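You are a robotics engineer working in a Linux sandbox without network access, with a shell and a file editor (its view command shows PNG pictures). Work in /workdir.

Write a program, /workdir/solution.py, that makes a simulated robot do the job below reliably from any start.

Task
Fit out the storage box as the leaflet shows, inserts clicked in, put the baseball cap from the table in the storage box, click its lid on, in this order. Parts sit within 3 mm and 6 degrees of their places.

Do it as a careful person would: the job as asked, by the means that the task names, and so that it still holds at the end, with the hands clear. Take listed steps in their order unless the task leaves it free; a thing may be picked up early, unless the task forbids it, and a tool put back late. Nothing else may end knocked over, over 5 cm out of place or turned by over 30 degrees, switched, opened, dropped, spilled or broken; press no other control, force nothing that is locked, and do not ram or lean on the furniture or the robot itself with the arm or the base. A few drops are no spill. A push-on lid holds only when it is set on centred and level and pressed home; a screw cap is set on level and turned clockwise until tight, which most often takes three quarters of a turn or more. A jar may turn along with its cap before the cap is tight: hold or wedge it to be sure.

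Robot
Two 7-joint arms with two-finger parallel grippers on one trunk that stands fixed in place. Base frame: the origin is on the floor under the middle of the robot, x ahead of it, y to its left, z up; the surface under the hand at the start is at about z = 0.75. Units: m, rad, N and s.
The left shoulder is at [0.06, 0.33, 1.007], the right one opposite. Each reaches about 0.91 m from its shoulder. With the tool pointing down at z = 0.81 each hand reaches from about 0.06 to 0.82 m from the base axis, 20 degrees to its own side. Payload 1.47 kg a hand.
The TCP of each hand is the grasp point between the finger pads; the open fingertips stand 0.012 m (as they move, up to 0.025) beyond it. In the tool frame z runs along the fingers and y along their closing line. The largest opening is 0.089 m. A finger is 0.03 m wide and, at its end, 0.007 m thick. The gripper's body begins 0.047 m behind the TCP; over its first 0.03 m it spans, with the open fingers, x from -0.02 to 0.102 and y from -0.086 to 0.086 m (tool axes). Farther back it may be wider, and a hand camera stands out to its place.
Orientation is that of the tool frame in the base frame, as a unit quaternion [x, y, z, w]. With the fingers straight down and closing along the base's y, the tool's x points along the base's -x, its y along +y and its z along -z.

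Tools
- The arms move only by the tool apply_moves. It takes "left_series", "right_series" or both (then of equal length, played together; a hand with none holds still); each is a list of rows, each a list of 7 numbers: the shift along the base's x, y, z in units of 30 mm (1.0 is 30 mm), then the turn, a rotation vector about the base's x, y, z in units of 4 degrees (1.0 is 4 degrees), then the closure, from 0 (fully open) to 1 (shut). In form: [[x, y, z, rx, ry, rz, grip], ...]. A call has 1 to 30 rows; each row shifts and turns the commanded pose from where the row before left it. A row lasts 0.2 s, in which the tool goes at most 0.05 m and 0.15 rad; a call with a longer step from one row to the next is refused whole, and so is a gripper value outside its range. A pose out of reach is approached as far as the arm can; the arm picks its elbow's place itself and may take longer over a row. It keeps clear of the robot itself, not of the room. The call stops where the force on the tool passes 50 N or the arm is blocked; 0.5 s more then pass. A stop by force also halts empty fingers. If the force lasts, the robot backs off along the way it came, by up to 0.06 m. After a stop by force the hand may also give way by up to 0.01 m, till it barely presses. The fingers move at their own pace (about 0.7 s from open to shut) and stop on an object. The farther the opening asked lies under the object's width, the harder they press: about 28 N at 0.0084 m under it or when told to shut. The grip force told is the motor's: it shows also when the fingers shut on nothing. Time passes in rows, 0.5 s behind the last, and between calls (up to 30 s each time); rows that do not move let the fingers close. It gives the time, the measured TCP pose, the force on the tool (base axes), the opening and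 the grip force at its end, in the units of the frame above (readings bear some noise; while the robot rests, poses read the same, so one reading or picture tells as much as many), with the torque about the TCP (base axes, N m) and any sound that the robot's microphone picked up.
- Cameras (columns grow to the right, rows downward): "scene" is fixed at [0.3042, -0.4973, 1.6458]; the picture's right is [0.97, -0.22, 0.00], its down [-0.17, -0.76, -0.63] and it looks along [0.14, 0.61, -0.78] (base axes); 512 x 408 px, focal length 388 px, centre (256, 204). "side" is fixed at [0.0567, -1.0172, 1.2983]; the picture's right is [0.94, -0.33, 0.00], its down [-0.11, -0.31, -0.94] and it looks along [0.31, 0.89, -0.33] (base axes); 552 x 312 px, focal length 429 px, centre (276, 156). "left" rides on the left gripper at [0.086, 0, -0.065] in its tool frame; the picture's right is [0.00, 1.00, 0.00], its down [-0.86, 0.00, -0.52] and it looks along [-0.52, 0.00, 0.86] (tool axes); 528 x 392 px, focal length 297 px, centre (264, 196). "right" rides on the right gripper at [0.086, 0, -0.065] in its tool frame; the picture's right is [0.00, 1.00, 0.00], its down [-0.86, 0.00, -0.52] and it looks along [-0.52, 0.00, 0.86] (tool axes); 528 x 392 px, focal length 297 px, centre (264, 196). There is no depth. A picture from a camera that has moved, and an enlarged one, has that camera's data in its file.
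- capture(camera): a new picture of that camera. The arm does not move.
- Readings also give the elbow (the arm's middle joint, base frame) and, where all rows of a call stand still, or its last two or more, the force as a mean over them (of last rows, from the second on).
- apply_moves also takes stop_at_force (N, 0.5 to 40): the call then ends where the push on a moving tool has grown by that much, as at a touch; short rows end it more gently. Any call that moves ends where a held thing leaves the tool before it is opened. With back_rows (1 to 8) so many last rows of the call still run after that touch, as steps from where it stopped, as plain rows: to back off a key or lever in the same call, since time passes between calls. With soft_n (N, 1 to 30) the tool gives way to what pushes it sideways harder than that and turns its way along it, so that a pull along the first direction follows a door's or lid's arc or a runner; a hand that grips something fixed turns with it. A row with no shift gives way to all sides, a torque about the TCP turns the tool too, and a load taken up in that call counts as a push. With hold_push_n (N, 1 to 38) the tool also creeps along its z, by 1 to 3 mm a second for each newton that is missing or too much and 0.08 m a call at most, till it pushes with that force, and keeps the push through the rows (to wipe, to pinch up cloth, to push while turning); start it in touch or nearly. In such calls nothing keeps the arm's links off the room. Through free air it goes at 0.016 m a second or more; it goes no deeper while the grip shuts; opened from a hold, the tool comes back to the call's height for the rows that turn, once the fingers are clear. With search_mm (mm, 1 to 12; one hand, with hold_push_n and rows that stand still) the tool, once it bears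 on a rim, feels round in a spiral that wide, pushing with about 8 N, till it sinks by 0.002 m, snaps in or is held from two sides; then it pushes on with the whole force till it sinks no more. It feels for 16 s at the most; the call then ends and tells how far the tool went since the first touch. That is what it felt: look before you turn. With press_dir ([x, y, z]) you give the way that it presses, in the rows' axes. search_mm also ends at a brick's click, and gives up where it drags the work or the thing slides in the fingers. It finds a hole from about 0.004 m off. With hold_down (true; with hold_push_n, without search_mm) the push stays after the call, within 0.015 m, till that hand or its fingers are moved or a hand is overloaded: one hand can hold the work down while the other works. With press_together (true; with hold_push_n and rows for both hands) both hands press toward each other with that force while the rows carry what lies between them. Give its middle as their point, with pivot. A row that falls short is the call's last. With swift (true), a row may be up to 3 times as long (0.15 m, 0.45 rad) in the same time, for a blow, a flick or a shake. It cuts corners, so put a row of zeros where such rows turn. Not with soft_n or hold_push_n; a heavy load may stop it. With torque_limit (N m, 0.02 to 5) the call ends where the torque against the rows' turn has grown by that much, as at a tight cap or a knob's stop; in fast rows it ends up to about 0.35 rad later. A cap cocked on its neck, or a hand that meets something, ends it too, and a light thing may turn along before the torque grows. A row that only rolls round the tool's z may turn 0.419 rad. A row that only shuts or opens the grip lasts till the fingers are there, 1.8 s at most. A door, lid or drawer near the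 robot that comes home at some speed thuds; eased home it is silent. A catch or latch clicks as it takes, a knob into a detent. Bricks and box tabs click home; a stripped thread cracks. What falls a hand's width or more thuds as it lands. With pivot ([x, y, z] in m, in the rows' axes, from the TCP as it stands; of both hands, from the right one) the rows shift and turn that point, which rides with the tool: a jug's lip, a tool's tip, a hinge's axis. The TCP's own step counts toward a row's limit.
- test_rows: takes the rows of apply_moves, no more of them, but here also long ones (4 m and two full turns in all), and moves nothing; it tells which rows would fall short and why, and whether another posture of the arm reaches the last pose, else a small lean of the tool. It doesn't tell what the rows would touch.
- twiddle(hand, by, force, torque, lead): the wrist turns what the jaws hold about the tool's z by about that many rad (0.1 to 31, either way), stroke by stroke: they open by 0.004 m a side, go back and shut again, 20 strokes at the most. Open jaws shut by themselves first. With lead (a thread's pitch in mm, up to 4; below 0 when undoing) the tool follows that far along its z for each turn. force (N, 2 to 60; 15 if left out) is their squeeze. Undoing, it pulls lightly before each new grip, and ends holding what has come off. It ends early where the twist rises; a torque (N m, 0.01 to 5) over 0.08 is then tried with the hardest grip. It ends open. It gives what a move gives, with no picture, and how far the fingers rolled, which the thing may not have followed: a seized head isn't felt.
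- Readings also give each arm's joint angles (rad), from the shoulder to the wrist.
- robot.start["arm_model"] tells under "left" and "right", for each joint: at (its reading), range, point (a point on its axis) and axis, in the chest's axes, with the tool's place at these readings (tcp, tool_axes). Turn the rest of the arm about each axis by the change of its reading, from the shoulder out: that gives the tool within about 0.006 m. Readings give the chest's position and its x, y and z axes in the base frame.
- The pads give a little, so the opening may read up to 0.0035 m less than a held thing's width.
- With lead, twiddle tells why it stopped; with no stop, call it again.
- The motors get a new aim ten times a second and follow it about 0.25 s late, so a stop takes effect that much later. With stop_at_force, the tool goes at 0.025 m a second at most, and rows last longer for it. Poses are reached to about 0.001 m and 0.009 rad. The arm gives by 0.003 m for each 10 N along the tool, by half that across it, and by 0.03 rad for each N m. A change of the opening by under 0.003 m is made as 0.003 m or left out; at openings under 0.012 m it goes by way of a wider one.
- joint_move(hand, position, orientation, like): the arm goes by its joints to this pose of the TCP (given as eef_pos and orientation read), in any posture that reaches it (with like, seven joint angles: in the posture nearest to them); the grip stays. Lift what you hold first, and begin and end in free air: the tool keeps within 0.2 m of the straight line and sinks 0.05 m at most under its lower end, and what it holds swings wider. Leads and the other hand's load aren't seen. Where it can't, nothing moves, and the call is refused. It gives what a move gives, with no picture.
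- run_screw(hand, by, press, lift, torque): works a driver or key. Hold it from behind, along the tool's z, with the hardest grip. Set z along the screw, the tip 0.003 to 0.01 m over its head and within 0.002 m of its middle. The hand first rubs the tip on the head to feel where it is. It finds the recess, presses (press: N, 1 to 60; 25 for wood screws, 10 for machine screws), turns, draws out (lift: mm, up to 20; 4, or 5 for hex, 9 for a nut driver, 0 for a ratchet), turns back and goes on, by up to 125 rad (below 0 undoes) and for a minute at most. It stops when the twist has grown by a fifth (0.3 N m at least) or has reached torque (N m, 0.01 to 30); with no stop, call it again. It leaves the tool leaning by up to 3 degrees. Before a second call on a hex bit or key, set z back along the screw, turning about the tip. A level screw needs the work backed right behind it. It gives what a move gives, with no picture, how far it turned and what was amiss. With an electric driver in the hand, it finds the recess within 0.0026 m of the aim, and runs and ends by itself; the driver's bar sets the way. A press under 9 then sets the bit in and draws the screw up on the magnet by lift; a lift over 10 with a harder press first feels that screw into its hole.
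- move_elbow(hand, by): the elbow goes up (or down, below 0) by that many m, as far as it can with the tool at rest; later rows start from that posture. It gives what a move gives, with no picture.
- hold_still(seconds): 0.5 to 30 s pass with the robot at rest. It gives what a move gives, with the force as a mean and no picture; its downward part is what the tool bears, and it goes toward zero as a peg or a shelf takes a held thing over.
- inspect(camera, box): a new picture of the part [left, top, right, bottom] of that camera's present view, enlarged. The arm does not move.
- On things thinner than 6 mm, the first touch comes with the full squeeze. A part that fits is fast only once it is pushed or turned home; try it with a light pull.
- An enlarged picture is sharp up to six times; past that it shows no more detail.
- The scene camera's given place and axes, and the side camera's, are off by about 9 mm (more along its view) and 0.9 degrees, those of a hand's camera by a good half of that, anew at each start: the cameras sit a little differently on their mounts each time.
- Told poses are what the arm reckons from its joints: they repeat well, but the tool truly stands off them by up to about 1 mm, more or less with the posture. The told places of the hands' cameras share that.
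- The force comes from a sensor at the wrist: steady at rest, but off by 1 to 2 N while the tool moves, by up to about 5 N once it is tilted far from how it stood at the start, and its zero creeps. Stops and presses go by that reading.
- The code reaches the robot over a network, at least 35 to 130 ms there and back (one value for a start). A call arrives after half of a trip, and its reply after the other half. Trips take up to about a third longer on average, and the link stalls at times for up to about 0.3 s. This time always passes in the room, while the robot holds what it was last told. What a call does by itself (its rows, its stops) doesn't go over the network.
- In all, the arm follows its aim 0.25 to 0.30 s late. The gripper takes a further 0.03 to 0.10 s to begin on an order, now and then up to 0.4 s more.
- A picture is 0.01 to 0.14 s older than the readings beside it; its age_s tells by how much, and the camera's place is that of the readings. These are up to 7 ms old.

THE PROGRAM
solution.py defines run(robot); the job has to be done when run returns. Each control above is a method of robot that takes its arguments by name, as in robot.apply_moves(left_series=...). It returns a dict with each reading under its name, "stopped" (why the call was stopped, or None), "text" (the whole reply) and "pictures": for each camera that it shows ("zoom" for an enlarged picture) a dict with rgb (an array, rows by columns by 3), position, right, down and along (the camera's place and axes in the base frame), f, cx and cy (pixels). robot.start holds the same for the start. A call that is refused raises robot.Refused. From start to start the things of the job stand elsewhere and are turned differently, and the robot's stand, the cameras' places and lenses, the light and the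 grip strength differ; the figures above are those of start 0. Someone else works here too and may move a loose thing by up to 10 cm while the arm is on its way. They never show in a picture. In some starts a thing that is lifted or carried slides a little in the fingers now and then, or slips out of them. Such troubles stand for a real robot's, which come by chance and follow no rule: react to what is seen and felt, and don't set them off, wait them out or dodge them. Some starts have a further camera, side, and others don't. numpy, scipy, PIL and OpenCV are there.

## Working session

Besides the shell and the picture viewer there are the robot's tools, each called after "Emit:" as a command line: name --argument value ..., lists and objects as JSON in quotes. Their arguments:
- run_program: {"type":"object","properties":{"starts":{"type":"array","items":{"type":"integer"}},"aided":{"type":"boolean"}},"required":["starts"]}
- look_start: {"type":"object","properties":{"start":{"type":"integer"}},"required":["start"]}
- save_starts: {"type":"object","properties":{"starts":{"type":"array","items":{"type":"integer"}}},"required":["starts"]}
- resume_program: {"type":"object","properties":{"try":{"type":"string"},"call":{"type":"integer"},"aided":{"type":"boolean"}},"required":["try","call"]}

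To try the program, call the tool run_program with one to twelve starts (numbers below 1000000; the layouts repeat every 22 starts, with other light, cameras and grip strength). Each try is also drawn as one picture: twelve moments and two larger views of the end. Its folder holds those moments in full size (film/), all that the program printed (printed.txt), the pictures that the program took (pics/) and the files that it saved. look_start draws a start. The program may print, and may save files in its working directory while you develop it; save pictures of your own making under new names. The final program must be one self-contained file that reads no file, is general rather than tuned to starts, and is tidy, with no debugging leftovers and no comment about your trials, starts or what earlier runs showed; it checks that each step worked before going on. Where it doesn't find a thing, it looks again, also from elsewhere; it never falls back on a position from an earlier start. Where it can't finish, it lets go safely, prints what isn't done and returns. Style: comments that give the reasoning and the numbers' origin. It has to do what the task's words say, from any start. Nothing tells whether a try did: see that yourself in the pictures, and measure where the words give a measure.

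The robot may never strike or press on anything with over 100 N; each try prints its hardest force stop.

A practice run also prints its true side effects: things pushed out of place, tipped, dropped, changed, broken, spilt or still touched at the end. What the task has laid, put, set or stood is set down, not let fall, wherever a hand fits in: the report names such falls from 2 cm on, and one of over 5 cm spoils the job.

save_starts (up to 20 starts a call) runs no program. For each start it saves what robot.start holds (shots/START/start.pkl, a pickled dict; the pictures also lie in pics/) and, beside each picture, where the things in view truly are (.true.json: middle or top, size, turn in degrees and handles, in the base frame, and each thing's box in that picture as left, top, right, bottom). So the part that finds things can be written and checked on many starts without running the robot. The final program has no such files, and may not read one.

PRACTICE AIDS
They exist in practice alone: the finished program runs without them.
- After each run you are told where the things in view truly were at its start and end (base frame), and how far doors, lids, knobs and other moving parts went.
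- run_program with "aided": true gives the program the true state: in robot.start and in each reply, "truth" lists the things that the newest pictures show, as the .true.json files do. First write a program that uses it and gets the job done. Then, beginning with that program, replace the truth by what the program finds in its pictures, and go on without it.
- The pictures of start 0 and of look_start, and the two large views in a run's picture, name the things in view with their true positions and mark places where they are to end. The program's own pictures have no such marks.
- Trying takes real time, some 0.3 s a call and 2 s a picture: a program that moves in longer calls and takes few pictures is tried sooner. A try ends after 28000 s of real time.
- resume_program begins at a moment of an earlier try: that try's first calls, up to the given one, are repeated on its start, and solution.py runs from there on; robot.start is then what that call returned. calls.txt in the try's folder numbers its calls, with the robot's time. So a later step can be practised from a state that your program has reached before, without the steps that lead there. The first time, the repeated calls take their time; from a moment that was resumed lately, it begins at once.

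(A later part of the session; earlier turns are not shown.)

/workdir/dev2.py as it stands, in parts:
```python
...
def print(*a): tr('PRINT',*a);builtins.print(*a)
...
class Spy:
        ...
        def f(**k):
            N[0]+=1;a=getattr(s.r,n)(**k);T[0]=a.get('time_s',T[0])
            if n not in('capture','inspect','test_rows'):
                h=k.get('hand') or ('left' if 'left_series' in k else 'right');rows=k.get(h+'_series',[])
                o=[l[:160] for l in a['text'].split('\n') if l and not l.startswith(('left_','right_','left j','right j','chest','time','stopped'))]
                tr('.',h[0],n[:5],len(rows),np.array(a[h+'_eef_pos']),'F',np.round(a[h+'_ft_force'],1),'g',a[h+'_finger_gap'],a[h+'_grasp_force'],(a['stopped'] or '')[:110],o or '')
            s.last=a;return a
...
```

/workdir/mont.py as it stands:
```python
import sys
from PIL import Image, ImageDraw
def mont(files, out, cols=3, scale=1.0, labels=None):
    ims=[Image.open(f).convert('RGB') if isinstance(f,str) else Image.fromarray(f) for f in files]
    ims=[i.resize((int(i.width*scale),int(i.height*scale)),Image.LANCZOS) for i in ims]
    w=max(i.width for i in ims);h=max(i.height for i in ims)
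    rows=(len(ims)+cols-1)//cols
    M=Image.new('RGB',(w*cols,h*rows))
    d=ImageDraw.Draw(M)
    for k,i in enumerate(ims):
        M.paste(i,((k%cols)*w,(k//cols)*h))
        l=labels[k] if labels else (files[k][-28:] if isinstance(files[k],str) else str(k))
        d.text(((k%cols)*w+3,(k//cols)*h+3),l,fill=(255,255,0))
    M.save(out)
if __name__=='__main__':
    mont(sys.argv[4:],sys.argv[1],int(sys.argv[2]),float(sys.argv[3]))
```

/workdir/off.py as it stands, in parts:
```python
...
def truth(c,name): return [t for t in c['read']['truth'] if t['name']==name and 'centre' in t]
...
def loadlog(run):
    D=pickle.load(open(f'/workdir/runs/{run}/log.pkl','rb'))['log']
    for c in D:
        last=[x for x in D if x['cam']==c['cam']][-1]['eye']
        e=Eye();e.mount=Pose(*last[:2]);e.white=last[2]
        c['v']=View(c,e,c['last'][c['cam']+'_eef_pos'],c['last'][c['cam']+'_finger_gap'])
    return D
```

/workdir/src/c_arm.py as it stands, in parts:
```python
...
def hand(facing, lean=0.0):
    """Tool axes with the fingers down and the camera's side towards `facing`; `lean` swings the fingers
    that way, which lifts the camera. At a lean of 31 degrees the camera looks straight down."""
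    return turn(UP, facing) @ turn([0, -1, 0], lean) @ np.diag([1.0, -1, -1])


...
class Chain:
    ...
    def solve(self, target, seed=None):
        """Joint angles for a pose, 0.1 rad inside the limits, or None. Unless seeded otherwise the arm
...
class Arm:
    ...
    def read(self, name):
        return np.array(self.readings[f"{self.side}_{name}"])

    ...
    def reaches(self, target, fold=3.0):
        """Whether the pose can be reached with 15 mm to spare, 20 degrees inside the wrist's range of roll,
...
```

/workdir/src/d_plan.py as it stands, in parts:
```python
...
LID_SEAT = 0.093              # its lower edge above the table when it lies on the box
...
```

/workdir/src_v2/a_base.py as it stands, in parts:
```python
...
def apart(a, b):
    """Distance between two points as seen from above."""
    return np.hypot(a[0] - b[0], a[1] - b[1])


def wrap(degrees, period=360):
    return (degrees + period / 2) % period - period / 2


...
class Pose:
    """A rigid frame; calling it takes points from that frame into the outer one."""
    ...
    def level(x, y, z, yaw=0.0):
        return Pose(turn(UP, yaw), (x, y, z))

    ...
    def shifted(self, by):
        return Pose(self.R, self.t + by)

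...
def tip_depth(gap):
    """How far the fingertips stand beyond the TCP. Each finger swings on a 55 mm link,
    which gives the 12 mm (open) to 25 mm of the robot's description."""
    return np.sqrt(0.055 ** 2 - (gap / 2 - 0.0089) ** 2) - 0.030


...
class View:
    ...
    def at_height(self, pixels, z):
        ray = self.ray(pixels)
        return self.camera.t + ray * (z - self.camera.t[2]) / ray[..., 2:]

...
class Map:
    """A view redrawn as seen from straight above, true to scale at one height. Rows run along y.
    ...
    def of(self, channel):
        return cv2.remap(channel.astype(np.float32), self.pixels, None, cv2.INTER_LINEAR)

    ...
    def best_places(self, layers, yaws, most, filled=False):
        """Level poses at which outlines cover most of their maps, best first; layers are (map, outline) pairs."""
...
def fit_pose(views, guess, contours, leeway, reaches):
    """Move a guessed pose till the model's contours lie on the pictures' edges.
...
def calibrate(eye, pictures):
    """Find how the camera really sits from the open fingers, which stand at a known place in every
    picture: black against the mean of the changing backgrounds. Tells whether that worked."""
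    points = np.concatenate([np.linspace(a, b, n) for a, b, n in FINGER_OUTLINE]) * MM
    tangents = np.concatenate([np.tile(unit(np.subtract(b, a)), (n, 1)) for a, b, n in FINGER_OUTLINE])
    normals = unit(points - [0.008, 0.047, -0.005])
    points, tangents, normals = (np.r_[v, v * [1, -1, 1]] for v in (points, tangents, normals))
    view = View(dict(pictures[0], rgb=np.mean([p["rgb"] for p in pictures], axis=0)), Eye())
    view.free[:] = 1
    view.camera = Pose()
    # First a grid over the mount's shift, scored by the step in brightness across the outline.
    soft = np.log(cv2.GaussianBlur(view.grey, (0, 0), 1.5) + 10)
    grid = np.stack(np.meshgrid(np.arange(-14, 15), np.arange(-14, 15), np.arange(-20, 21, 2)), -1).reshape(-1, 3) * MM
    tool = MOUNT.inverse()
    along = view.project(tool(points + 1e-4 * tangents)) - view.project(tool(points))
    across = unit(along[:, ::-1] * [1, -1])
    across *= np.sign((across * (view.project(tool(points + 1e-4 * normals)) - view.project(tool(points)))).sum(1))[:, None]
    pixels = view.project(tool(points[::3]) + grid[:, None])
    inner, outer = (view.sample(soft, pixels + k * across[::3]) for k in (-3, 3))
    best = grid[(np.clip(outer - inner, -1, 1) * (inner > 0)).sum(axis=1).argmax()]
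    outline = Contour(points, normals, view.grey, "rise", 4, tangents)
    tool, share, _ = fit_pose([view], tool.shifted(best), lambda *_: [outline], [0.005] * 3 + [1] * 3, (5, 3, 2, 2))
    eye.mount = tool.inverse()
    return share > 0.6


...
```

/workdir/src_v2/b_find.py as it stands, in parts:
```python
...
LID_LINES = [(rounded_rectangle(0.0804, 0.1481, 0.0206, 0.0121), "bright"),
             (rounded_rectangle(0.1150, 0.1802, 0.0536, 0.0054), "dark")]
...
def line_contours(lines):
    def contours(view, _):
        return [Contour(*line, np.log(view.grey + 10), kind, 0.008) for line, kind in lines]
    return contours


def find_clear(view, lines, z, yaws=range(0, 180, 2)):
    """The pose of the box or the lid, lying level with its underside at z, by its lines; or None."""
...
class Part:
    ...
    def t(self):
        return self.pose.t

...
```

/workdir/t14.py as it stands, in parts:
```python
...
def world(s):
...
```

```bash
cd /workdir; cat lay.py; cat t14.py; cat dev2.py; cat exp/p4.py; nproc; free -g
```

```text
import json,glob,pickle,numpy as np
def layout(s):
    T={}
    for f in glob.glob(f'/workdir/shots/{s}/pics/*.true.json'):
        d=json.load(open(f));d=d if isinstance(d,list) else d.get('things',d)
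        for t in d:
            if 'centre' in t: T[t['name'],tuple(t['centre'])]=t
    return list(T.values())
def one(T,n):
    x=[t for t in T if t['name']==n];return x[0] if x else None
if __name__=='__main__':
    for s in range(22):
        T=layout(s)+(layout(s+22) if s<18 else [])
        b,l,u,c,bd=[one(T,n) for n in('storage box','box lid','crown support','baseball cap','cap storage board')]
        az=np.degrees(np.arctan2(u['centre'][1]-.33,u['centre'][0]-.06))
        print(s,'box',b['centre'][:2],b['yaw'],'lid',l and l['centre'][:2],l and l['yaw'],'sup',u['centre'][:2],u['yaw'],'roll %.0f'%((u['yaw']+90-az+180)%360-180),'cap',c['centre'][:2],'board',bd['centre'][:2],bd['yaw'])
    st=pickle.load(open('shots/0/start.pkl','rb'));m=st['arm_model']['left']
    print(np.round(m['range'],2).tolist());print(np.round(m['point'],3).tolist())
import glob,pickle,time,sys
for f in sorted(glob.glob('/workdir/src/[abcd]_*.py')): exec(compile(open(f).read(),f,'exec'))
from lay import *
np.set_printoptions(precision=3,suppress=True,linewidth=170)
class Rb: start=pickle.load(open('shots/0/start.pkl','rb'))
rd=dict(Rb.start,stopped=None);L,R=Arm(Rb,'left',rd),Arm(Rb,'right',rd)
K={k.name:k for k in(Rest,Ring,Capsule)}
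def world(s):
    T=layout(s);b,l,u,c,bd=[one(T,n) for n in('storage box','box lid','crown support','baseball cap','cap storage board')]
    board=Pose.level(*bd['centre'][:2],TABLE,bd['yaw']);box=Pose.level(*b['centre'][:2],TABLE,b['yaw'])
    cap=Cap(np.array(c['corners']),np.array(c['centre']),0)
    sup=Part(Support,Pose.level(*u['centre'][:2],u['centre'][2]-.021,u['yaw']))
    parts=[]
    for t in T:
        if t['name'] in K:
            k=K[t['name']];Rr=turn(UP,t['yaw'])
            if k is Capsule and 45<t['tilt']<135: Rr=Rr@turn([1,0,0],90)
            elif min(t['tilt'],180-t['tilt'])>2: Rr=Rr@turn([1,0,0],t['tilt'])
            parts.append(Part(k,Pose(Rr,t['centre'])))
    return board,box,cap,sup,parts,l
if __name__=='__main__':
  for s in map(int,sys.argv[1:]) if sys.argv[1:] else range(22):
    board,box,cap,sup,parts,l=world(s);out=[];t0=time.time()
    for kind in(Support,Rest,Ring,Ring,Capsule,Capsule):
        c=[p for p in parts if p.kind is kind]
        if kind is not Support and not c: out.append('none');continue
        part=sup if kind is Support else max(c,key=lambda p:p.pose.t[1])
        if part in parts: parts.remove(part)
        g=chart_ground(board,box,cap,parts,None);o=kind.__name__[:3]+':'
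        for _ in range(3):
            grip=next(free_grips(L,part,g,True),None)
            if grip: o+='L%.0f'%L.roll(g.stance(part)*grip.tool);break
            done=False
            for arm in (L,R) if part.pose.t[1]>-.05 else (R,L):
                for k,grip in zip(range(4),free_grips(arm,part,g,False)):
                    spot=free_spot(arm,L,kind,grip.held,grip.put_lean,g,board.t[0]-.06)
                    if spot: done=True;break
                if done: break
            if not done: o+='FAIL';break
            P=spot*grip.held;part=Part(kind,P);o+='%s(%.2f,%.2f)%s>'%(arm.side[0],*P.t[:2],'lying' if part.lying else '')
        out.append(o)
    edge=round((l['centre'][1]+.085)/.05)*.05;lid=Pose.level(*l['centre'][:2],TABLE,l['yaw'])
    try:
        pl,gr=plan_lid(L,lid,box,edge);out.append('lid %s a%.0f'%((pl.t-lid.t)[:2],90-bearing(gr.R[:,2])))
    except Trouble: out.append('lid FAIL')
    print(s,' '.join(out),'%.0fs'%(time.time()-t0),flush=True)

# ======== development wrapper
import pickle,traceback,time,builtins
np.set_printoptions(precision=4,suppress=True,linewidth=200)
LOG=[];TRACE=[];STATES={};STACK=[];N=[0];TRUTH={};T=[0.]
def tr(*a): TRACE.append('%4d %6.1f %s%s'%(N[0],T[0],'  '*len(STACK),' '.join(map(str,a))))
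def print(*a): tr('PRINT',*a);builtins.print(*a)
def short(x):
    if isinstance(x,Pose): return 'P(%s yaw %.1f tilt %.1f)'%(x.t,x.yaw,x.tilt)
    if isinstance(x,Part): return '%s%s%.2f%s'%(x.kind.__name__,short(x.pose),x.share,' sure'*int(x.sure))
    if isinstance(x,Cap): return 'Cap(%s pinch %s yaw %.0f)'%(x.t,x.pinch,x.yaw)
    if isinstance(x,Arm): return x.side
    if isinstance(x,Grip): return 'Grip(lean %s face %.0f open %.3f seats %s)'%(x.lean,facing_of(x.tool.R),x.opening,x.seats)
    if isinstance(x,type): return x.__name__
    if isinstance(x,(list,tuple)): return '['+' '.join(short(y) for y in x)+']'
    if isinstance(x,float): return '%.4f'%x
    if isinstance(x,(View,Ground,Job)) or callable(x): return '.'
    return str(x)
class Spy:
    def __init__(s,r): s.r=r;s.start=r.start;s.Refused=r.Refused
    def __getattr__(s,n):
        def f(**k):
            N[0]+=1;a=getattr(s.r,n)(**k);T[0]=a.get('time_s',T[0])
            if n not in('capture','inspect','test_rows'):
                h=k.get('hand') or ('left' if 'left_series' in k else 'right');rows=k.get(h+'_series',[])
                o=[l[:160] for l in a['text'].split('\n') if l and not l.startswith(('left_','right_','left j','right j','chest','time','stopped'))]
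                tr('.',h[0],n[:5],len(rows),np.array(a[h+'_eef_pos']),'F',np.round(a[h+'_ft_force'],1),'g',a[h+'_finger_gap'],a[h+'_grasp_force'],(a['stopped'] or '')[:110],o or '')
            s.last=a;return a
        return f
def _picture(self):
    a=self.robot.capture(camera=self.side);c=dict(a['pictures'][self.side]);tt=[t for t in a.get('truth') or [] if 'centre' in t]
    LOG.append(dict(c,cam=self.side,tag='/'.join(STACK),call=N[0],read={'truth':tt},last={k:v for k,v in self.readings.items() if k not in('pictures','text','arm_model','truth')},eye=(self.eye.mount.R,self.eye.mount.t,self.eye.white)))
    ch=[]
    for t in tt:
        key=(t['name'],tuple(t['centre']),t.get('yaw'),t.get('tilt'))
        old=TRUTH.setdefault(t['name'],[])
        if not any(np.linalg.norm(np.subtract(o[1],key[1]))<.0016 and abs((o[2] or 0)-(key[2] or 0))<2 for o in old[-2:]): old.append(key);ch.append('%s %s y%s t%s'%(t['name'][-7:],t['centre'],t.get('yaw'),t.get('tilt',t.get('top_z'))))
    tr('PIC',len(LOG)-1,self.side,'; '.join(ch));return c
Arm.picture=_picture
def spy(cls,n):
    f=getattr(cls,n)
    def g(self,*a,**k):
        tr('>',n,*map(short,a));STACK.append(n)
        try: r=f(self,*a,**k)
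        finally: STACK.pop()
        if r is not None and not isinstance(r,(View,Ground)): tr('<',n,short(r))
        return r
    setattr(cls,n,g)
for n,f in list(vars(Job).items()):
    if callable(f) and n not in('__init__','attempt','steps','on_table','arm_near','use','ground','at_seat','note_support','likeliest'): spy(Job,n)
for n in('touch','press','repose'): spy(Arm,n)
def plain(x):
    if isinstance(x,Pose): return ('Pose',x.R.tolist(),x.t.tolist())
    if isinstance(x,Part): return ('Part',x.kind.__name__,plain(x.pose),bool(x.sure))
    if isinstance(x,Cap): return ('Cap',x.outline.tolist(),x.pinch.tolist(),float(x.yaw))
    if isinstance(x,Arm): return ('Arm',plain(x.eye.mount),x.eye.white.tolist(),x.closure)
    if isinstance(x,type): return ('kind',x.__name__)
    if isinstance(x,np.ndarray): return ('arr',x.tolist())
    if isinstance(x,(list,tuple)): return (type(x).__name__,[plain(y) for y in x])
    return ('v',float(x) if isinstance(x,np.floating) else x)
def rich(p,old=None):
    k=p[0]
    if k=='Pose': return Pose(*p[1:])
    if k=='Part': return Part(globals()[p[1]],rich(p[2]),sure=len(p)>3 and p[3])
    if k=='Cap': return Cap(np.array(p[1]),np.array(p[2]),p[3])
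    if k=='Arm': old.eye.mount=rich(p[1]);old.eye.white=np.array(p[2]);old.closure=p[3];return old
    if k=='kind': return globals()[p[1]]
    if k=='arr': return np.array(p[1])
    if k in('list','tuple'): return getattr(builtins,k)(rich(y) for y in p[1])
    return p[1]
RESUME=None
_run=run;_steps=Job.steps;_attempt=Job.attempt
def steps(self):
    s=_steps(self);self.k=0
    if RESUME:
        self.k,N[0],st=RESUME
        for n,p in st.items(): setattr(self,n,rich(p,getattr(self,n,None)))
    return s[self.k:]
def attempt(self,name,*a,**k):
    STATES[self.k]=(self.k,N[0],{n:plain(v) for n,v in vars(self).items() if n not in('robot','let_go','k','arm')});tr('==== step',self.k,name);self.k+=1
    return _attempt(self,name,*a,**k)
Job.steps=steps;Job.attempt=attempt
def run(robot):
    t0=time.process_time()
    try: _run(Spy(robot))
    except Exception: print(traceback.format_exc()[-900:])
    tr('cpu %.0f'%(time.process_time()-t0))
    open('trace.txt','w').write('\n'.join(TRACE)+'\n');pickle.dump(dict(log=LOG,states=STATES),open('log.pkl','wb'))
def _w(n):
    f=getattr(Arm,n)
    def g(self,*a,**k):
        r=f(self,*a,**k)
        if self.pose.t[1]<.55 and self.pose.t[2]<.99:
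            T=self.robot.capture(camera='scene')['truth'];t=[t for t in T if t['name']=='box lid'][0];b=[t for t in T if t['name']=='storage box'][0]
            print(n,self.pose.t,self.gap,t['centre'],t['yaw'],t.get('tilt'),t.get('foot_top_z'),b['centre'],b['yaw'])
        return r
    setattr(Arm,n,g)
for n in('move','shift','open_to'): _w(n)
TRIES=2
Job.steps=lambda self:[0]*10+[('lid',self.close_lid)]
2
               total        used        free      shared  buff/cache   available
Mem:               3           0           3           0           0           3
Swap:              0           0           0
```

```bash
cd /workdir; ls runs | tail -20; cat runs/038*/printed.txt | cut -c1-220 | tail -60; cat off.py; cat tv.sh
```

```text
025_start1
025_start2
025_start5
025_start9
026_start2
027_start2
028_start9
029_start9
030_start9
031_start9
032_start9
033_start9
034_start9
035_start9
036_start9
037_start0
037_start1
037_start2
037_start3
038_start0
lid [0.5971 0.7156 0.75  ] -91.20481931094764 0.8008931539669872 [0.     0.0396 0.    ] 20.0
lid [0.5992 0.752  0.75  ] -92.8688015288087 0.8005367053592464 [0. 0. 0.] 20.0
lid pinch 0.012
move [0.4392 0.4647 0.9796] 0.0076 [0.59, 0.395, 0.948] -90.0 9 [0.906, 0.99] [0.66, 0.395, 0.8] -90.0
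lid carried 0.0076
move [0.4386 0.465  0.921 ] 0.0076 [0.59, 0.395, 0.89] -90.0 9 [0.849, 0.93] [0.66, 0.395, 0.8] -90.0
shift [0.4393 0.4649 0.8518] 0.0096 [0.592, 0.394, 0.853] -90.0 2 [0.84, 0.867] [0.66, 0.395, 0.8] -90.0
open_to [0.4387 0.4644 0.8499] 0.0548 [0.592, 0.394, 0.853] -90.0 2 [0.838, 0.867] [0.66, 0.395, 0.8] -90.0
move [0.439  0.4656 0.8447] 0.0548 [0.592, 0.394, 0.853] -90.0 2 [0.838, 0.867] [0.66, 0.395, 0.8] -90.0
open_to [0.439  0.4655 0.8448] 0.0548 [0.592, 0.394, 0.853] -90.0 2 [0.838, 0.867] [0.66, 0.395, 0.8] -90.0
shift [0.3773 0.4884 0.845 ] 0.0548 [0.592, 0.394, 0.853] -90.0 2 [0.838, 0.867] [0.66, 0.395, 0.8] -90.0
move [0.6017 0.3952 0.9151] 0.06 [0.592, 0.394, 0.853] -90.0 2 [0.838, 0.867] [0.66, 0.395, 0.8] -90.0
move [0.6011 0.3951 0.8978] 0.06 [0.592, 0.394, 0.853] -90.0 2 [0.838, 0.867] [0.66, 0.395, 0.8] -90.0
shift [0.6019 0.3949 0.8848] 0.06 [0.592, 0.394, 0.853] -90.0 2 [0.838, 0.867] [0.66, 0.395, 0.8] -90.0
shift [0.602  0.3949 0.8846] 0.06 [0.592, 0.394, 0.853] -90.0 2 [0.838, 0.867] [0.66, 0.395, 0.8] -90.0
shift [0.6011 0.3947 0.885 ] 0.06 [0.592, 0.394, 0.853] -90.0 2 [0.838, 0.867] [0.66, 0.395, 0.8] -90.0
shift [0.6011 0.3948 0.8848] 0.06 [0.592, 0.394, 0.853] -90.0 2 [0.838, 0.867] [0.66, 0.395, 0.8] -90.0
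shift [0.6729 0.3952 0.8852] 0.0604 [0.663, 0.395, 0.854] -89.0 2 [0.841, 0.867] [0.677, 0.395, 0.8] -90.0
shift [0.673  0.3946 0.9125] 0.06 [0.663, 0.395, 0.854] -89.0 2 [0.841, 0.867] [0.677, 0.395, 0.8] -90.0
open_to [0.6733 0.3946 0.9128] 0.0 [0.663, 0.395, 0.854] -89.0 2 [0.841, 0.867] [0.677, 0.395, 0.8] -90.0
move [0.6623 0.3954 0.9164] 0.0 [0.663, 0.395, 0.854] -89.0 2 [0.841, 0.867] [0.677, 0.395, 0.8] -90.0
move [0.6616 0.3947 0.9   ] 0.0 [0.663, 0.395, 0.854] -89.0 2 [0.841, 0.867] [0.677, 0.395, 0.8] -90.0
shift [0.6613 0.3948 0.8862] 0.0 [0.663, 0.395, 0.854] -89.0 2 [0.841, 0.867] [0.677, 0.395, 0.8] -90.0
shift [0.6613 0.3949 0.8861] 0.0 [0.663, 0.395, 0.854] -89.0 2 [0.841, 0.867] [0.677, 0.395, 0.8] -90.0
shift [0.6614 0.3949 0.8862] 0.0 [0.663, 0.395, 0.854] -89.0 2 [0.841, 0.867] [0.677, 0.395, 0.8] -90.0
lid rise 0 0 0.00392486757270882
shift [0.6611 0.3948 0.9058] 0.0 [0.663, 0.395, 0.854] -89.0 2 [0.841, 0.867] [0.677, 0.395, 0.8] -90.0
open_to [0.6612 0.3948 0.9056] 0.0 [0.663, 0.395, 0.854] -89.0 2 [0.841, 0.867] [0.677, 0.395, 0.8] -90.0
shift [0.6612 0.3949 0.9602] 0.0 [0.663, 0.395, 0.854] -89.0 2 [0.841, 0.867] [0.677, 0.395, 0.8] -90.0
move [0.6612 0.3352 0.9155] 0.0 [0.663, 0.395, 0.854] -89.0 2 [0.841, 0.867] [0.677, 0.395, 0.8] -90.0
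move [0.6615 0.3355 0.9004] 0.0 [0.663, 0.395, 0.854] -89.0 2 [0.841, 0.867] [0.677, 0.395, 0.8] -90.0
shift [0.6619 0.3347 0.8862] 0.0 [0.663, 0.395, 0.854] -89.0 2 [0.841, 0.867] [0.677, 0.395, 0.8] -90.0
shift [0.6619 0.3347 0.8861] 0.0 [0.663, 0.395, 0.854] -89.0 2 [0.841, 0.867] [0.677, 0.395, 0.8] -90.0
shift [0.662  0.3347 0.8862] 0.0 [0.663, 0.395, 0.854] -89.0 2 [0.841, 0.867] [0.677, 0.395, 0.8] -90.0
lid rise 0.06 0 0.00392486757270882
shift [0.662  0.3347 0.9063] 0.0 [0.663, 0.395, 0.854] -89.0 2 [0.841, 0.867] [0.677, 0.395, 0.8] -90.0
open_to [0.6621 0.3348 0.9059] 0.0 [0.663, 0.395, 0.854] -89.0 2 [0.841, 0.867] [0.677, 0.395, 0.8] -90.0
shift [0.6618 0.3347 0.96  ] 0.0 [0.663, 0.395, 0.854] -89.0 2 [0.841, 0.867] [0.677, 0.395, 0.8] -90.0
move [0.6601 0.4551 0.9164] 0.0 [0.663, 0.395, 0.854] -89.0 2 [0.841, 0.867] [0.677, 0.395, 0.8] -90.0
move [0.6617 0.4552 0.901 ] 0.0 [0.663, 0.395, 0.854] -89.0 2 [0.841, 0.867] [0.677, 0.395, 0.8] -90.0
shift [0.6619 0.4554 0.8859] 0.0 [0.663, 0.395, 0.854] -89.0 2 [0.841, 0.867] [0.677, 0.395, 0.8] -90.0
shift [0.662  0.4554 0.8858] 0.0 [0.663, 0.395, 0.854] -89.0 2 [0.841, 0.867] [0.677, 0.395, 0.8] -90.0
shift [0.661  0.4555 0.8859] 0.0 [0.663, 0.395, 0.854] -89.0 2 [0.841, 0.867] [0.677, 0.395, 0.8] -90.0
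lid rise -0.06 0 0.003624867572708853
shift [0.6609 0.4557 0.9058] 0.0 [0.663, 0.395, 0.854] -89.0 2 [0.841, 0.867] [0.677, 0.395, 0.8] -90.0
open_to [0.661  0.4555 0.9056] 0.0 [0.663, 0.395, 0.854] -89.0 2 [0.841, 0.867] [0.677, 0.395, 0.8] -90.0
shift [0.6608 0.4554 0.96  ] 0.0 [0.663, 0.395, 0.854] -89.0 2 [0.841, 0.867] [0.677, 0.395, 0.8] -90.0
lid: the left arm has no posture for a pose it needs
open_to [0.6609 0.4553 0.9602] 0.006 [0.663, 0.395, 0.854] -89.0 2 [0.841, 0.867] [0.677, 0.395, 0.8] -90.0
open_to [0.6609 0.4553 0.9602] 0.0888 [0.663, 0.395, 0.854] -89.0 2 [0.841, 0.867] [0.677, 0.395, 0.8] -90.0
lid: the lid is nowhere to be seen
Not done: lid
import pickle,glob,time
for f in sorted(glob.glob('/workdir/src/[a-e]_*.py')): exec(compile(open(f).read(),f,'exec'))
from mont import mont
np.set_printoptions(precision=2,suppress=True,linewidth=170)
S=(0,1,2,3,4,5,6,7,9,10,14)
_c={}
def load(s,run='011'):
    if (s,run) in _c: return _c[s,run]
    D=pickle.load(open(f'/workdir/runs/{run}_start{s}/log.pkl','rb'));E={}
    for h in('left','right'):
        e=E[h]=Eye();ps=[c for c in D['log'] if c['cam']==h and c['f']<400 and c['last'][h+'_finger_gap']>.088]
        if not ps: continue
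        e.ok=calibrate(e,ps[:3]);balance(e,ps[0])
    for c in D['log']: c['v']=View(c,E[c['cam']],c['last'][c['cam']+'_eef_pos'],c['last'][c['cam']+'_finger_gap'])
    D['E']=E;_c[s,run]=D
    return D
def truth(c,name): return [t for t in c['read']['truth'] if t['name']==name and 'centre' in t]
def draw(v,pts,k=2,col=(255,255,0),im=None):
    im=cv2.resize(v.rgb,None,fx=k,fy=k,interpolation=cv2.INTER_CUBIC).clip(0,255).astype('u1') if im is None else im
    for u in v.project(pts): cv2.circle(im,tuple(np.round((u+.5)*k-.5).astype(int).tolist()),1,col,-1)
    return im
def loadlog(run):
    D=pickle.load(open(f'/workdir/runs/{run}/log.pkl','rb'))['log']
    for c in D:
        last=[x for x in D if x['cam']==c['cam']][-1]['eye']
        e=Eye();e.mount=Pose(*last[:2]);e.white=last[2]
        c['v']=View(c,e,c['last'][c['cam']+'_eef_pos'],c['last'][c['cam']+'_finger_gap'])
    return D
#!/bin/bash
# tv.sh RUN from to [all]: trace lines between calls
f=$(ls runs/$1*/trace.txt | head -1)
if [ -z "$4" ]; then awk -v a=$2 -v b=$3 '$1>=a && $1<=b' $f | grep -v -E '^ *[0-9]+ +[0-9.]+ +(\. |> (note_parts|look_at|search|track_support|in_hand|locate_)|< (note_parts|search|fetch))' | sed -E 's/ +/ /g' | cut -c1-${W:-170}
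else awk -v a=$2 -v b=$3 '$1>=a && $1<=b' $f | sed -E 's/ +/ /g' | cut -c1-${W:-170}; fi
```

```bash
cd /workdir; cat > t19.py <<'E'
import sys;sys.argv=sys.argv[:1]
exec(open('t14.py').read().split("if __name__")[0])
for s in range(22):
    board,box,cap,sup,parts,l=world(s);out=[]
    for d in (0.07,0.022,-0.01):
        p=box((0,-0.1835-d,LID_SEAT-0.006))
        o=[]
        for lean in (0,10):
            Rr=hand(box.yaw+90,lean);tool=Pose(Rr,p-Rr@[0.0155,0,tip_depth(.06)])
            a=L.chain.solve(tool);o.append('%s%s'%('--' if a is None else '%.2f'%a[3],'' if L.reaches(tool,3.06) else '!'))
        out.append('/'.join(o))
    print(s,box.t[:2],round(box.yaw),out)
print(L.chain.limits,L.chain.shoulder)
E
python3 t19.py
```

```text
0 [0.652 0.4  ] -90 ['2.69/2.85', '2.53/2.70', '2.42/2.60']
1 [0.663 0.208] -88 ['2.60/2.75', '2.44/2.61', '2.34/2.50']
2 [0.609 0.341] -92 ['2.85/3.01', '2.70/2.86', '2.59/2.76']
3 [0.613 0.358] -88 ['2.83/3.00', '2.68/2.85', '2.58/2.75']
4 [0.649 0.307] -88 ['2.72/2.88', '2.56/2.73', '2.45/2.63']
5 [0.62  0.198] -91 ['2.73/2.88', '2.58/2.74', '2.48/2.65']
6 [0.575 0.2  ] -89 ['2.85/2.99', '2.71/2.86', '2.62/2.77']
7 [0.619 0.294] -88 ['2.81/2.97', '2.66/2.82', '2.55/2.72']
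8 [0.653 0.207] -89 ['2.63/2.79', '2.48/2.64', '2.37/2.54']
9 [0.457 0.298] -90 ['--!/--!', '--!/--!', '3.05/--!']
10 [0.559 0.252] -89 ['2.95/--!', '2.82/2.98', '2.72/2.88']
11 [0.649 0.302] -90 ['2.72/2.89', '2.56/2.73', '2.45/2.63']
12 [0.563 0.208] -88 ['2.88/3.02', '2.75/2.90', '2.66/2.81']
13 [0.613 0.258] -88 ['2.80/2.96', '2.65/2.82', '2.55/2.72']
14 [0.593 0.257] -88 ['2.86/3.01', '2.72/2.88', '2.62/2.78']
15 [0.613 0.308] -88 ['2.83/2.99', '2.68/2.85', '2.57/2.75']
16 [0.619 0.403] -85 ['2.80/2.97', '2.65/2.82', '2.54/2.71']
17 [0.604 0.359] -88 ['2.86/3.03', '2.71/2.88', '2.61/2.78']
18 [0.625 0.391] -89 ['2.78/2.95', '2.63/2.80', '2.52/2.69']
19 [0.663 0.258] -88 ['2.65/2.81', '2.49/2.66', '2.38/2.55']
20 [0.55  0.397] -89 ['3.00/--!', '2.86/3.02', '2.76/2.93']
21 [0.663 0.408] -88 ['2.66/2.82', '2.50/2.67', '2.38/2.56']
[[-3.054  3.054]
 [-2.025  2.059]
 [-3.054  3.054]
 [-0.052  3.159]
 [-3.054  3.054]
 [-1.658  3.107]
 [-3.054  3.054]] [0.06  0.33  1.007]
```

```bash
cd /workdir; cat > t20.py <<'E'
from off import *
import sys
ims=[]
for run in ['022_start0','023_start0','033_start9','034_start9','035_start9','036_start9','037_start0','037_start1','037_start3','038_start0']:
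    try: D=loadlog(run)
    except Exception as e: print(run,'no',repr(e)[:50]);continue
    for k,c in enumerate(D):
        l=truth(c,'box lid');b=truth(c,'storage box');u=truth(c,'crown support')
        if not l or not b or not u or l[0]['centre'][2]<.8 or c['cam']!='left': continue
        v=c['v']
        if v.camera.R[2,2]>-.8 or apart(v.at_height(v.centre,.85),l[0]['centre'])>.12: continue
        t=time.time();p=find_clear(v,LID_LINES,.846,range(70,111,2));l=l[0];u=u[0]
        sp=Pose.level(*u['centre'][:2],.753,u['yaw']).shifted([.004,-.003,0])
        ps,share,count=fit_pose([v],sp,support_contours,[0.003,0.003,0.001,0.2,0.2,1],(8,4,2,2))
        print(run,k,'h%.2f'%v.camera.t[2],'lid-box',np.subtract(l['centre'],b[0]['centre'])*1e3,l.get('tilt'),'err',None if p is None else ((p.t-l['centre'])[:2]*1e3,round(p.yaw-l['yaw'],1)),'| sup',(ps.t-u['centre'])[:2]*1e3,round(ps.yaw-u['yaw'],1),'%.2f'%share,count)
        if len(ims)<6 and (not ims or ims[-1][0]!=run): ims.append((run,v.rgb.astype('u1')))
import cv2
cv2.imwrite('v/a.png',np.vstack([np.hstack([i for _,i in (ims+ims)[r*3:r*3+3]]) for r in (0,1)])[...,::-1])
E
python3 t20.py
```

```text
022_start0 16 h1.16 lid-box [-1.  0. 51.] 0 err None | sup [-0.55 -0.34] 0.2 0.68 133
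023_start0 0 h1.16 lid-box [ 0.  0. 51.] 0 err (array([0.15, 2.24]), np.float64(0.7)) | sup [ 0.69 -0.02] 0.3 0.69 135
023_start0 1 h1.16 lid-box [ 0.  0. 50.] 0 err None | sup [ 0.31 -0.12] 0.3 0.68 134
035_start9 5 h1.18 lid-box [-48.  34.  55.] 5 err None | sup [-1.02 -1.69] 0.3 0.69 135
035_start9 6 h1.18 lid-box [-16.  19.  56.] 4 err None | sup [-0.5  -2.29] 0.4 0.67 131
035_start9 7 h1.18 lid-box [-16.  19.  56.] 4 err None | sup [-0.74 -2.39] 0.3 0.70 138
037_start0 56 h1.18 lid-box [ 9. -6. 57.] 3 err None | sup [ 0.12 -0.46] 0.6 0.68 134
037_start0 57 h1.18 lid-box [ 3. -2. 57.] 2 err None | sup [-0.2  -0.42] 0.6 0.70 138
037_start0 58 h1.18 lid-box [ 3. -2. 57.] 2 err None | sup [-0.48 -0.4 ] 0.5 0.73 144
037_start0 59 h1.18 lid-box [ 3. -2. 57.] 2 err None | sup [-0.49 -0.23] 0.6 0.70 137
037_start0 60 h1.18 lid-box [ 3. -2. 57.] 2 err None | sup [-0.13 -0.3 ] 0.5 0.71 139
037_start0 61 h1.18 lid-box [ 3. -2. 57.] 2 err None | sup [-0.42 -0.17] 0.6 0.70 138
037_start0 62 h1.18 lid-box [ 3. -2. 57.] 2 err (array([-1.89,  1.83]), np.float64(0.2)) | sup [-0.05 -0.28] 0.6 0.69 136
037_start0 63 h1.18 lid-box [ 3. -2. 57.] 2 err None | sup [-0.37 -0.14] 0.6 0.70 137
037_start0 64 h1.18 lid-box [ 3. -1. 54.] 1 err (array([-1.54,  1.85]), np.float64(0.4)) | sup [-0.17 -0.41] 0.6 0.71 140
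037_start0 65 h1.18 lid-box [ 3. -1. 54.] 1 err (array([-1.43,  1.88]), np.float64(0.4)) | sup [-0.14 -0.43] 0.6 0.73 144
037_start0 66 h1.18 lid-box [ 3. -1. 54.] 1 err (array([-2.3,  1.9]), np.float64(0.3)) | sup [-0.02 -0.13] 0.6 0.71 139
037_start0 67 h1.18 lid-box [ 3. -1. 54.] 1 err (array([-2.05,  1.78]), np.float64(0.3)) | sup [ 0.05 -0.17] 0.6 0.70 137
037_start0 68 h1.18 lid-box [ 5. -1. 54.] 1 err (array([-1.99,  2.13]), np.float64(0.4)) | sup [ 0.28 -0.19] 0.6 0.68 133
037_start0 69 h1.18 lid-box [ 5. -1. 54.] 1 err (array([-2.15,  2.22]), np.float64(0.3)) | sup [ 0.26 -0.16] 0.6 0.71 140
037_start1 61 h1.18 lid-box [ 0.  0. 51.] 0 err (array([-0.04, -0.02]), np.float64(0.3)) | sup [-0.22 -1.83] -0.4 0.77 151
037_start3 59 h1.17 lid-box [ 0.  0. 51.] 0 err None | sup [ 0.82 -1.8 ] 0.4 0.66 130
038_start0 4 h1.18 lid-box [-68.  -1.  53.] 2 err (array([2.59, 1.21]), np.float64(0.1)) | sup [ 0.67 -0.03] 0.4 0.70 138
```

View /workdir/v/a.png

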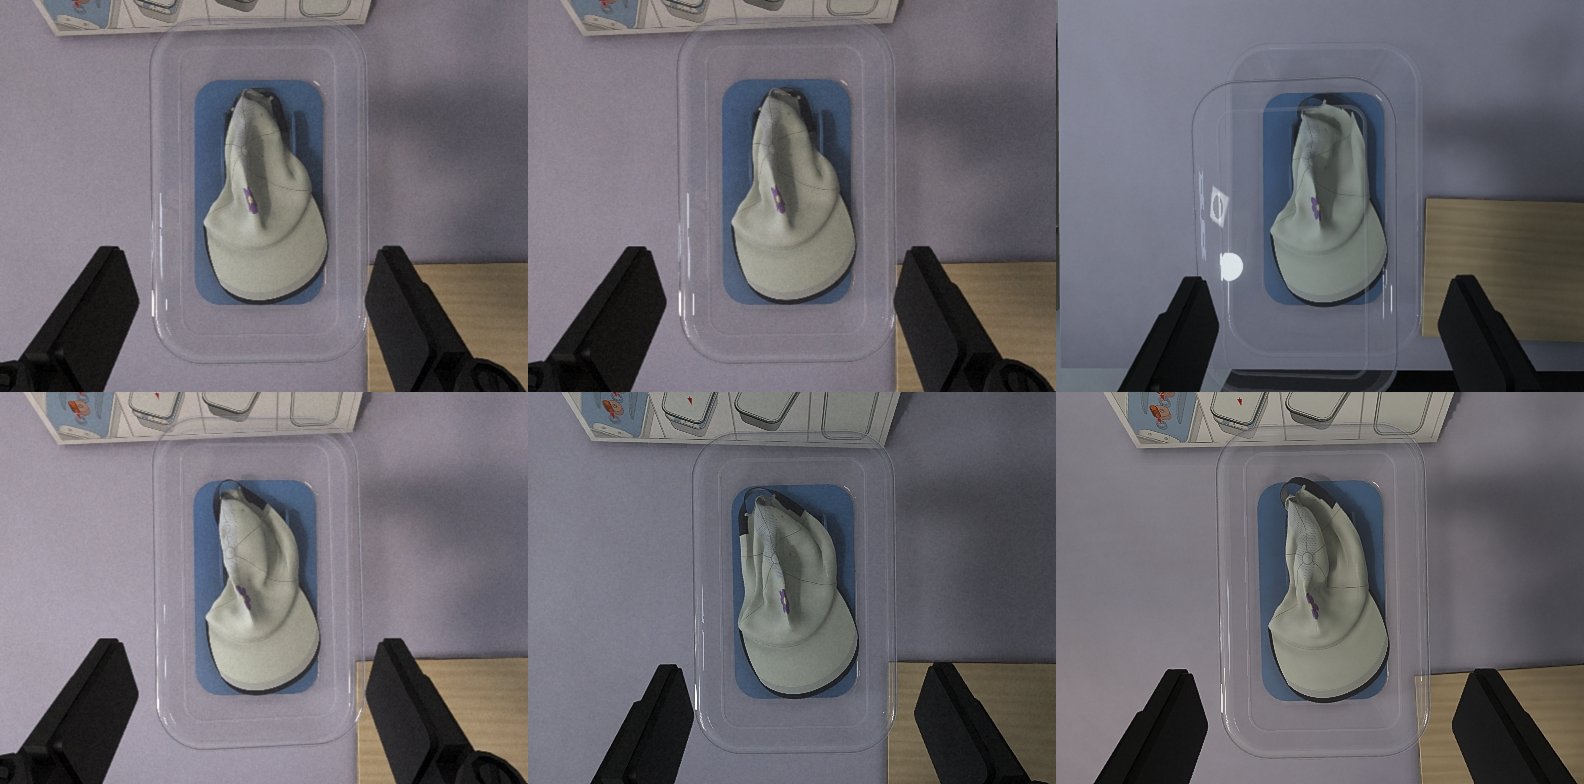

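```bash
cd /workdir; cat > t21.py <<'E'
from off import *
import sys
def cands(view, lines, z, yaws,leeway):
    log = np.log(view.grey + 10)
    fine, coarse = cv2.GaussianBlur(log, (0, 0), 0.9), cv2.GaussianBlur(log, (0, 0), 2.5)
    step = np.hypot(cv2.Sobel(coarse, -1, 1, 0), cv2.Sobel(coarse, -1, 0, 1)) / 8 > 0.02
    ridges = np.clip(fine - coarse, -0.012, 0.012) * view.free * (1 - cv2.dilate(step.astype(np.uint8), np.ones((5, 5))))
    layers = []
    for (points, _), kind in lines:
        chart = Map(view, z + points[0, 2], 0.002)
        layers.append((chart.of(ridges if kind == "bright" else -ridges), points))
    fits = [fit_pose([view], Pose.level(*guess.t[:2], z, guess.yaw), line_contours(lines),leeway, (3, 3, 2, 2)) for guess in chart.best_places(layers, yaws, 8)]
    return sorted(fits,key=lambda f:-f[1])
for run,ks in [('022_start0',[16]),('023_start0',[0,1]),('035_start9',[5,6,7]),('037_start0',[56,57,64,68]),('037_start1',[61]),('037_start3',[59]),('038_start0',[4])]:
    D=loadlog(run)
    for k in ks:
        c=D[k];l=truth(c,'box lid')[0];b=truth(c,'storage box');v=c['v']
        F=cands(v,LID_LINES,.846,range(70,111,2),[.004,.004,.003,1.5,2,1.5])
        print(run,k,np.subtract(l['centre'],b[0]['centre'])*1e3,l.get('tilt'),' | '.join('%s y%.1f t%.1f s%.2f'%((p((0,0,.0075))-l['centre'])*1e3,wrap(p.yaw-l['yaw'],180),p.tilt,s) for p,s,n in F[:3]))
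E
python3 t21.py
```

```text
022_start0 16 [-1.  0. 51.] 0 [ -0.61 -22.39  -0.7 ] y-0.4 t0.9 s0.46 | [-1.78 28.17 -0.55] y-0.5 t1.0 s0.40 | [ 31.87 -21.45   2.67] y-0.2 t2.2 s0.39
023_start0 0 [ 0.  0. 51.] 0 [ 0.08  2.2  -0.69] y0.7 t0.1 s0.79 | [  65.93 -177.83    8.38] y0.3 t1.4 s0.51 | [116.83 202.59  -9.15] y0.1 t7.4 s0.50
023_start0 1 [ 0.  0. 50.] 0 [  2.9  -21.2    3.66] y0.3 t1.8 s0.44 | [-34.47 -20.5    5.01] y0.5 t0.3 s0.39 | [ 55.37 -20.73   0.83] y0.6 t0.6 s0.39
035_start9 5 [-48.  34.  55.] 5 [ 47.23 -38.03  -8.65] y-0.9 t0.7 s0.48 | [ -0.59 -34.42   2.15] y-0.3 t4.7 s0.47 | [ 184.67 -269.29   -3.25] y-4.4 t1.2 s0.40
035_start9 6 [-16.  19.  56.] 4 [  0.88 -29.61   1.55] y-0.3 t4.0 s0.50 | [ 139.57 -251.29   -2.43] y-7.7 t1.2 s0.39 | [ -1.67 -17.31  -1.86] y-3.0 t2.6 s0.37
035_start9 7 [-16.  19.  56.] 4 [  0.68 -29.97   1.58] y-0.4 t3.7 s0.46 | [ 143.08 -239.81   -3.09] y-7.5 t2.9 s0.43 | [-26.44 -32.46  -1.16] y-0.3 t3.0 s0.40
037_start0 56 [ 9. -6. 57.] 3 [ -1.03 -15.59  -1.29] y-0.4 t2.1 s0.50 | [ 29.38 -15.93  -2.78] y-0.3 t3.0 s0.41 | [-38.28 -16.39  -5.38] y-0.1 t1.7 s0.37
037_start0 57 [ 3. -2. 57.] 2 [ 0.33  1.45 -0.81] y0.2 t2.6 s0.73 | [-22.78   0.22  -5.94] y0.2 t2.4 s0.52 | [  0.2  -18.9   -0.74] y0.3 t2.6 s0.48
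037_start0 64 [ 3. -1. 54.] 1 [ 0.5   1.8  -1.07] y0.1 t1.4 s0.77 | [-25.68   1.28  -0.05] y0.1 t2.3 s0.50 | [  0.36 -20.02  -0.46] y0.4 t1.2 s0.44
037_start0 68 [ 5. -1. 54.] 1 [-0.14  2.15 -1.13] y0.1 t1.4 s0.78 | [26.1   1.77 -3.02] y0.2 t1.8 s0.57 | [-27.32   1.68  -0.8 ] y0.3 t1.2 s0.50
037_start1 61 [ 0.  0. 51.] 0 [-0.01 -0.04  0.49] y0.3 t0.1 s0.81 | [-20.93  -1.01   1.46] y0.2 t2.8 s0.54 | [  0.17 -24.01   0.92] y0.5 t0.3 s0.48
037_start3 59 [ 0.  0. 51.] 0 [ 0.81 27.91  0.69] y-0.5 t0.1 s0.42 | [ 12.96 -20.29   8.26] y0.1 t0.8 s0.38 | [-25.35 -19.28   5.52] y-0.5 t2.1 s0.36
038_start0 4 [-68.  -1.  53.] 2 [-0.33  1.31 -1.69] y0.4 t2.0 s0.68 | [43.38  1.5  -0.5 ] y0.4 t1.9 s0.55 | [29.35  1.66 -1.74] y0.3 t1.2 s0.55
```

```bash
cd /workdir; python3 - <<'E'
s=open('t21.py').read()
s=s.replace("for guess in chart.best_places(layers, yaws, 8)]","for guess in chart.best_places(layers[:1], yaws, 6)+chart.best_places(layers, yaws, 4)]")
s=s.replace("(3, 3, 2, 2)","(5, 3, 2, 2)").replace("F[:3]","F[:2]")
open('t21.py','w').write(s)
E
time python3 t21.py
```

```text
022_start0 16 [-1.  0. 51.] 0 [-0.55  1.69 -0.62] y-0.2 t0.3 s0.75 | [-24.71   1.03  -2.01] y-0.2 t0.6 s0.53
023_start0 0 [ 0.  0. 51.] 0 [ 0.07  2.2  -0.69] y0.7 t0.1 s0.79 | [-22.26   1.64  -2.96] y0.4 t1.5 s0.52
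023_start0 1 [ 0.  0. 50.] 0 [-0.37  2.01 -0.79] y0.7 t0.2 s0.79 | [22.41  2.07 -2.07] y0.6 t0.6 s0.55
035_start9 5 [-48.  34.  55.] 5 [ 47.2  -38.04  -8.67] y-0.9 t0.7 s0.48 | [ 29.46 -31.35  -0.13] y-0.9 t1.6 s0.46
035_start9 6 [-16.  19.  56.] 4 [-0.49  0.47 -0.85] y-0.3 t3.9 s0.85 | [  0.88 -29.61   1.55] y-0.3 t4.0 s0.50
035_start9 7 [-16.  19.  56.] 4 [-0.65  0.36 -0.92] y-0.3 t3.9 s0.82 | [ 143.05 -239.7    -3.87] y-7.5 t2.1 s0.44
037_start0 56 [ 9. -6. 57.] 3 [-0.18  1.94 -0.59] y0.2 t2.2 s0.72 | [-28.94  -0.    -5.36] y0.1 t2.7 s0.56
037_start0 57 [ 3. -2. 57.] 2 [ 0.32  1.47 -0.79] y0.2 t2.6 s0.73 | [ 0.31  1.46 -0.8 ] y0.2 t2.6 s0.73
037_start0 64 [ 3. -1. 54.] 1 [ 0.5   1.8  -1.07] y0.1 t1.4 s0.77 | [ 0.5   1.8  -1.07] y0.1 t1.4 s0.77
037_start0 68 [ 5. -1. 54.] 1 [-0.14  2.15 -1.13] y0.1 t1.4 s0.78 | [-0.14  2.15 -1.13] y0.1 t1.4 s0.78
037_start1 61 [ 0.  0. 51.] 0 [-0.01 -0.04  0.49] y0.3 t0.1 s0.81 | [-0.01 -0.04  0.49] y0.3 t0.1 s0.81
037_start3 59 [ 0.  0. 51.] 0 [1.08 0.69 0.59] y0.0 t0.1 s0.84 | [-20.78  -0.3    0.22] y-0.0 t1.4 s0.57
038_start0 4 [-68.  -1.  53.] 2 [-0.13  1.34 -1.79] y0.4 t1.8 s0.68 | [ 0.09  1.4  -1.97] y0.4 t1.7 s0.66
real	0m12.276s
user	0m11.387s
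sys	0m1.118s
```

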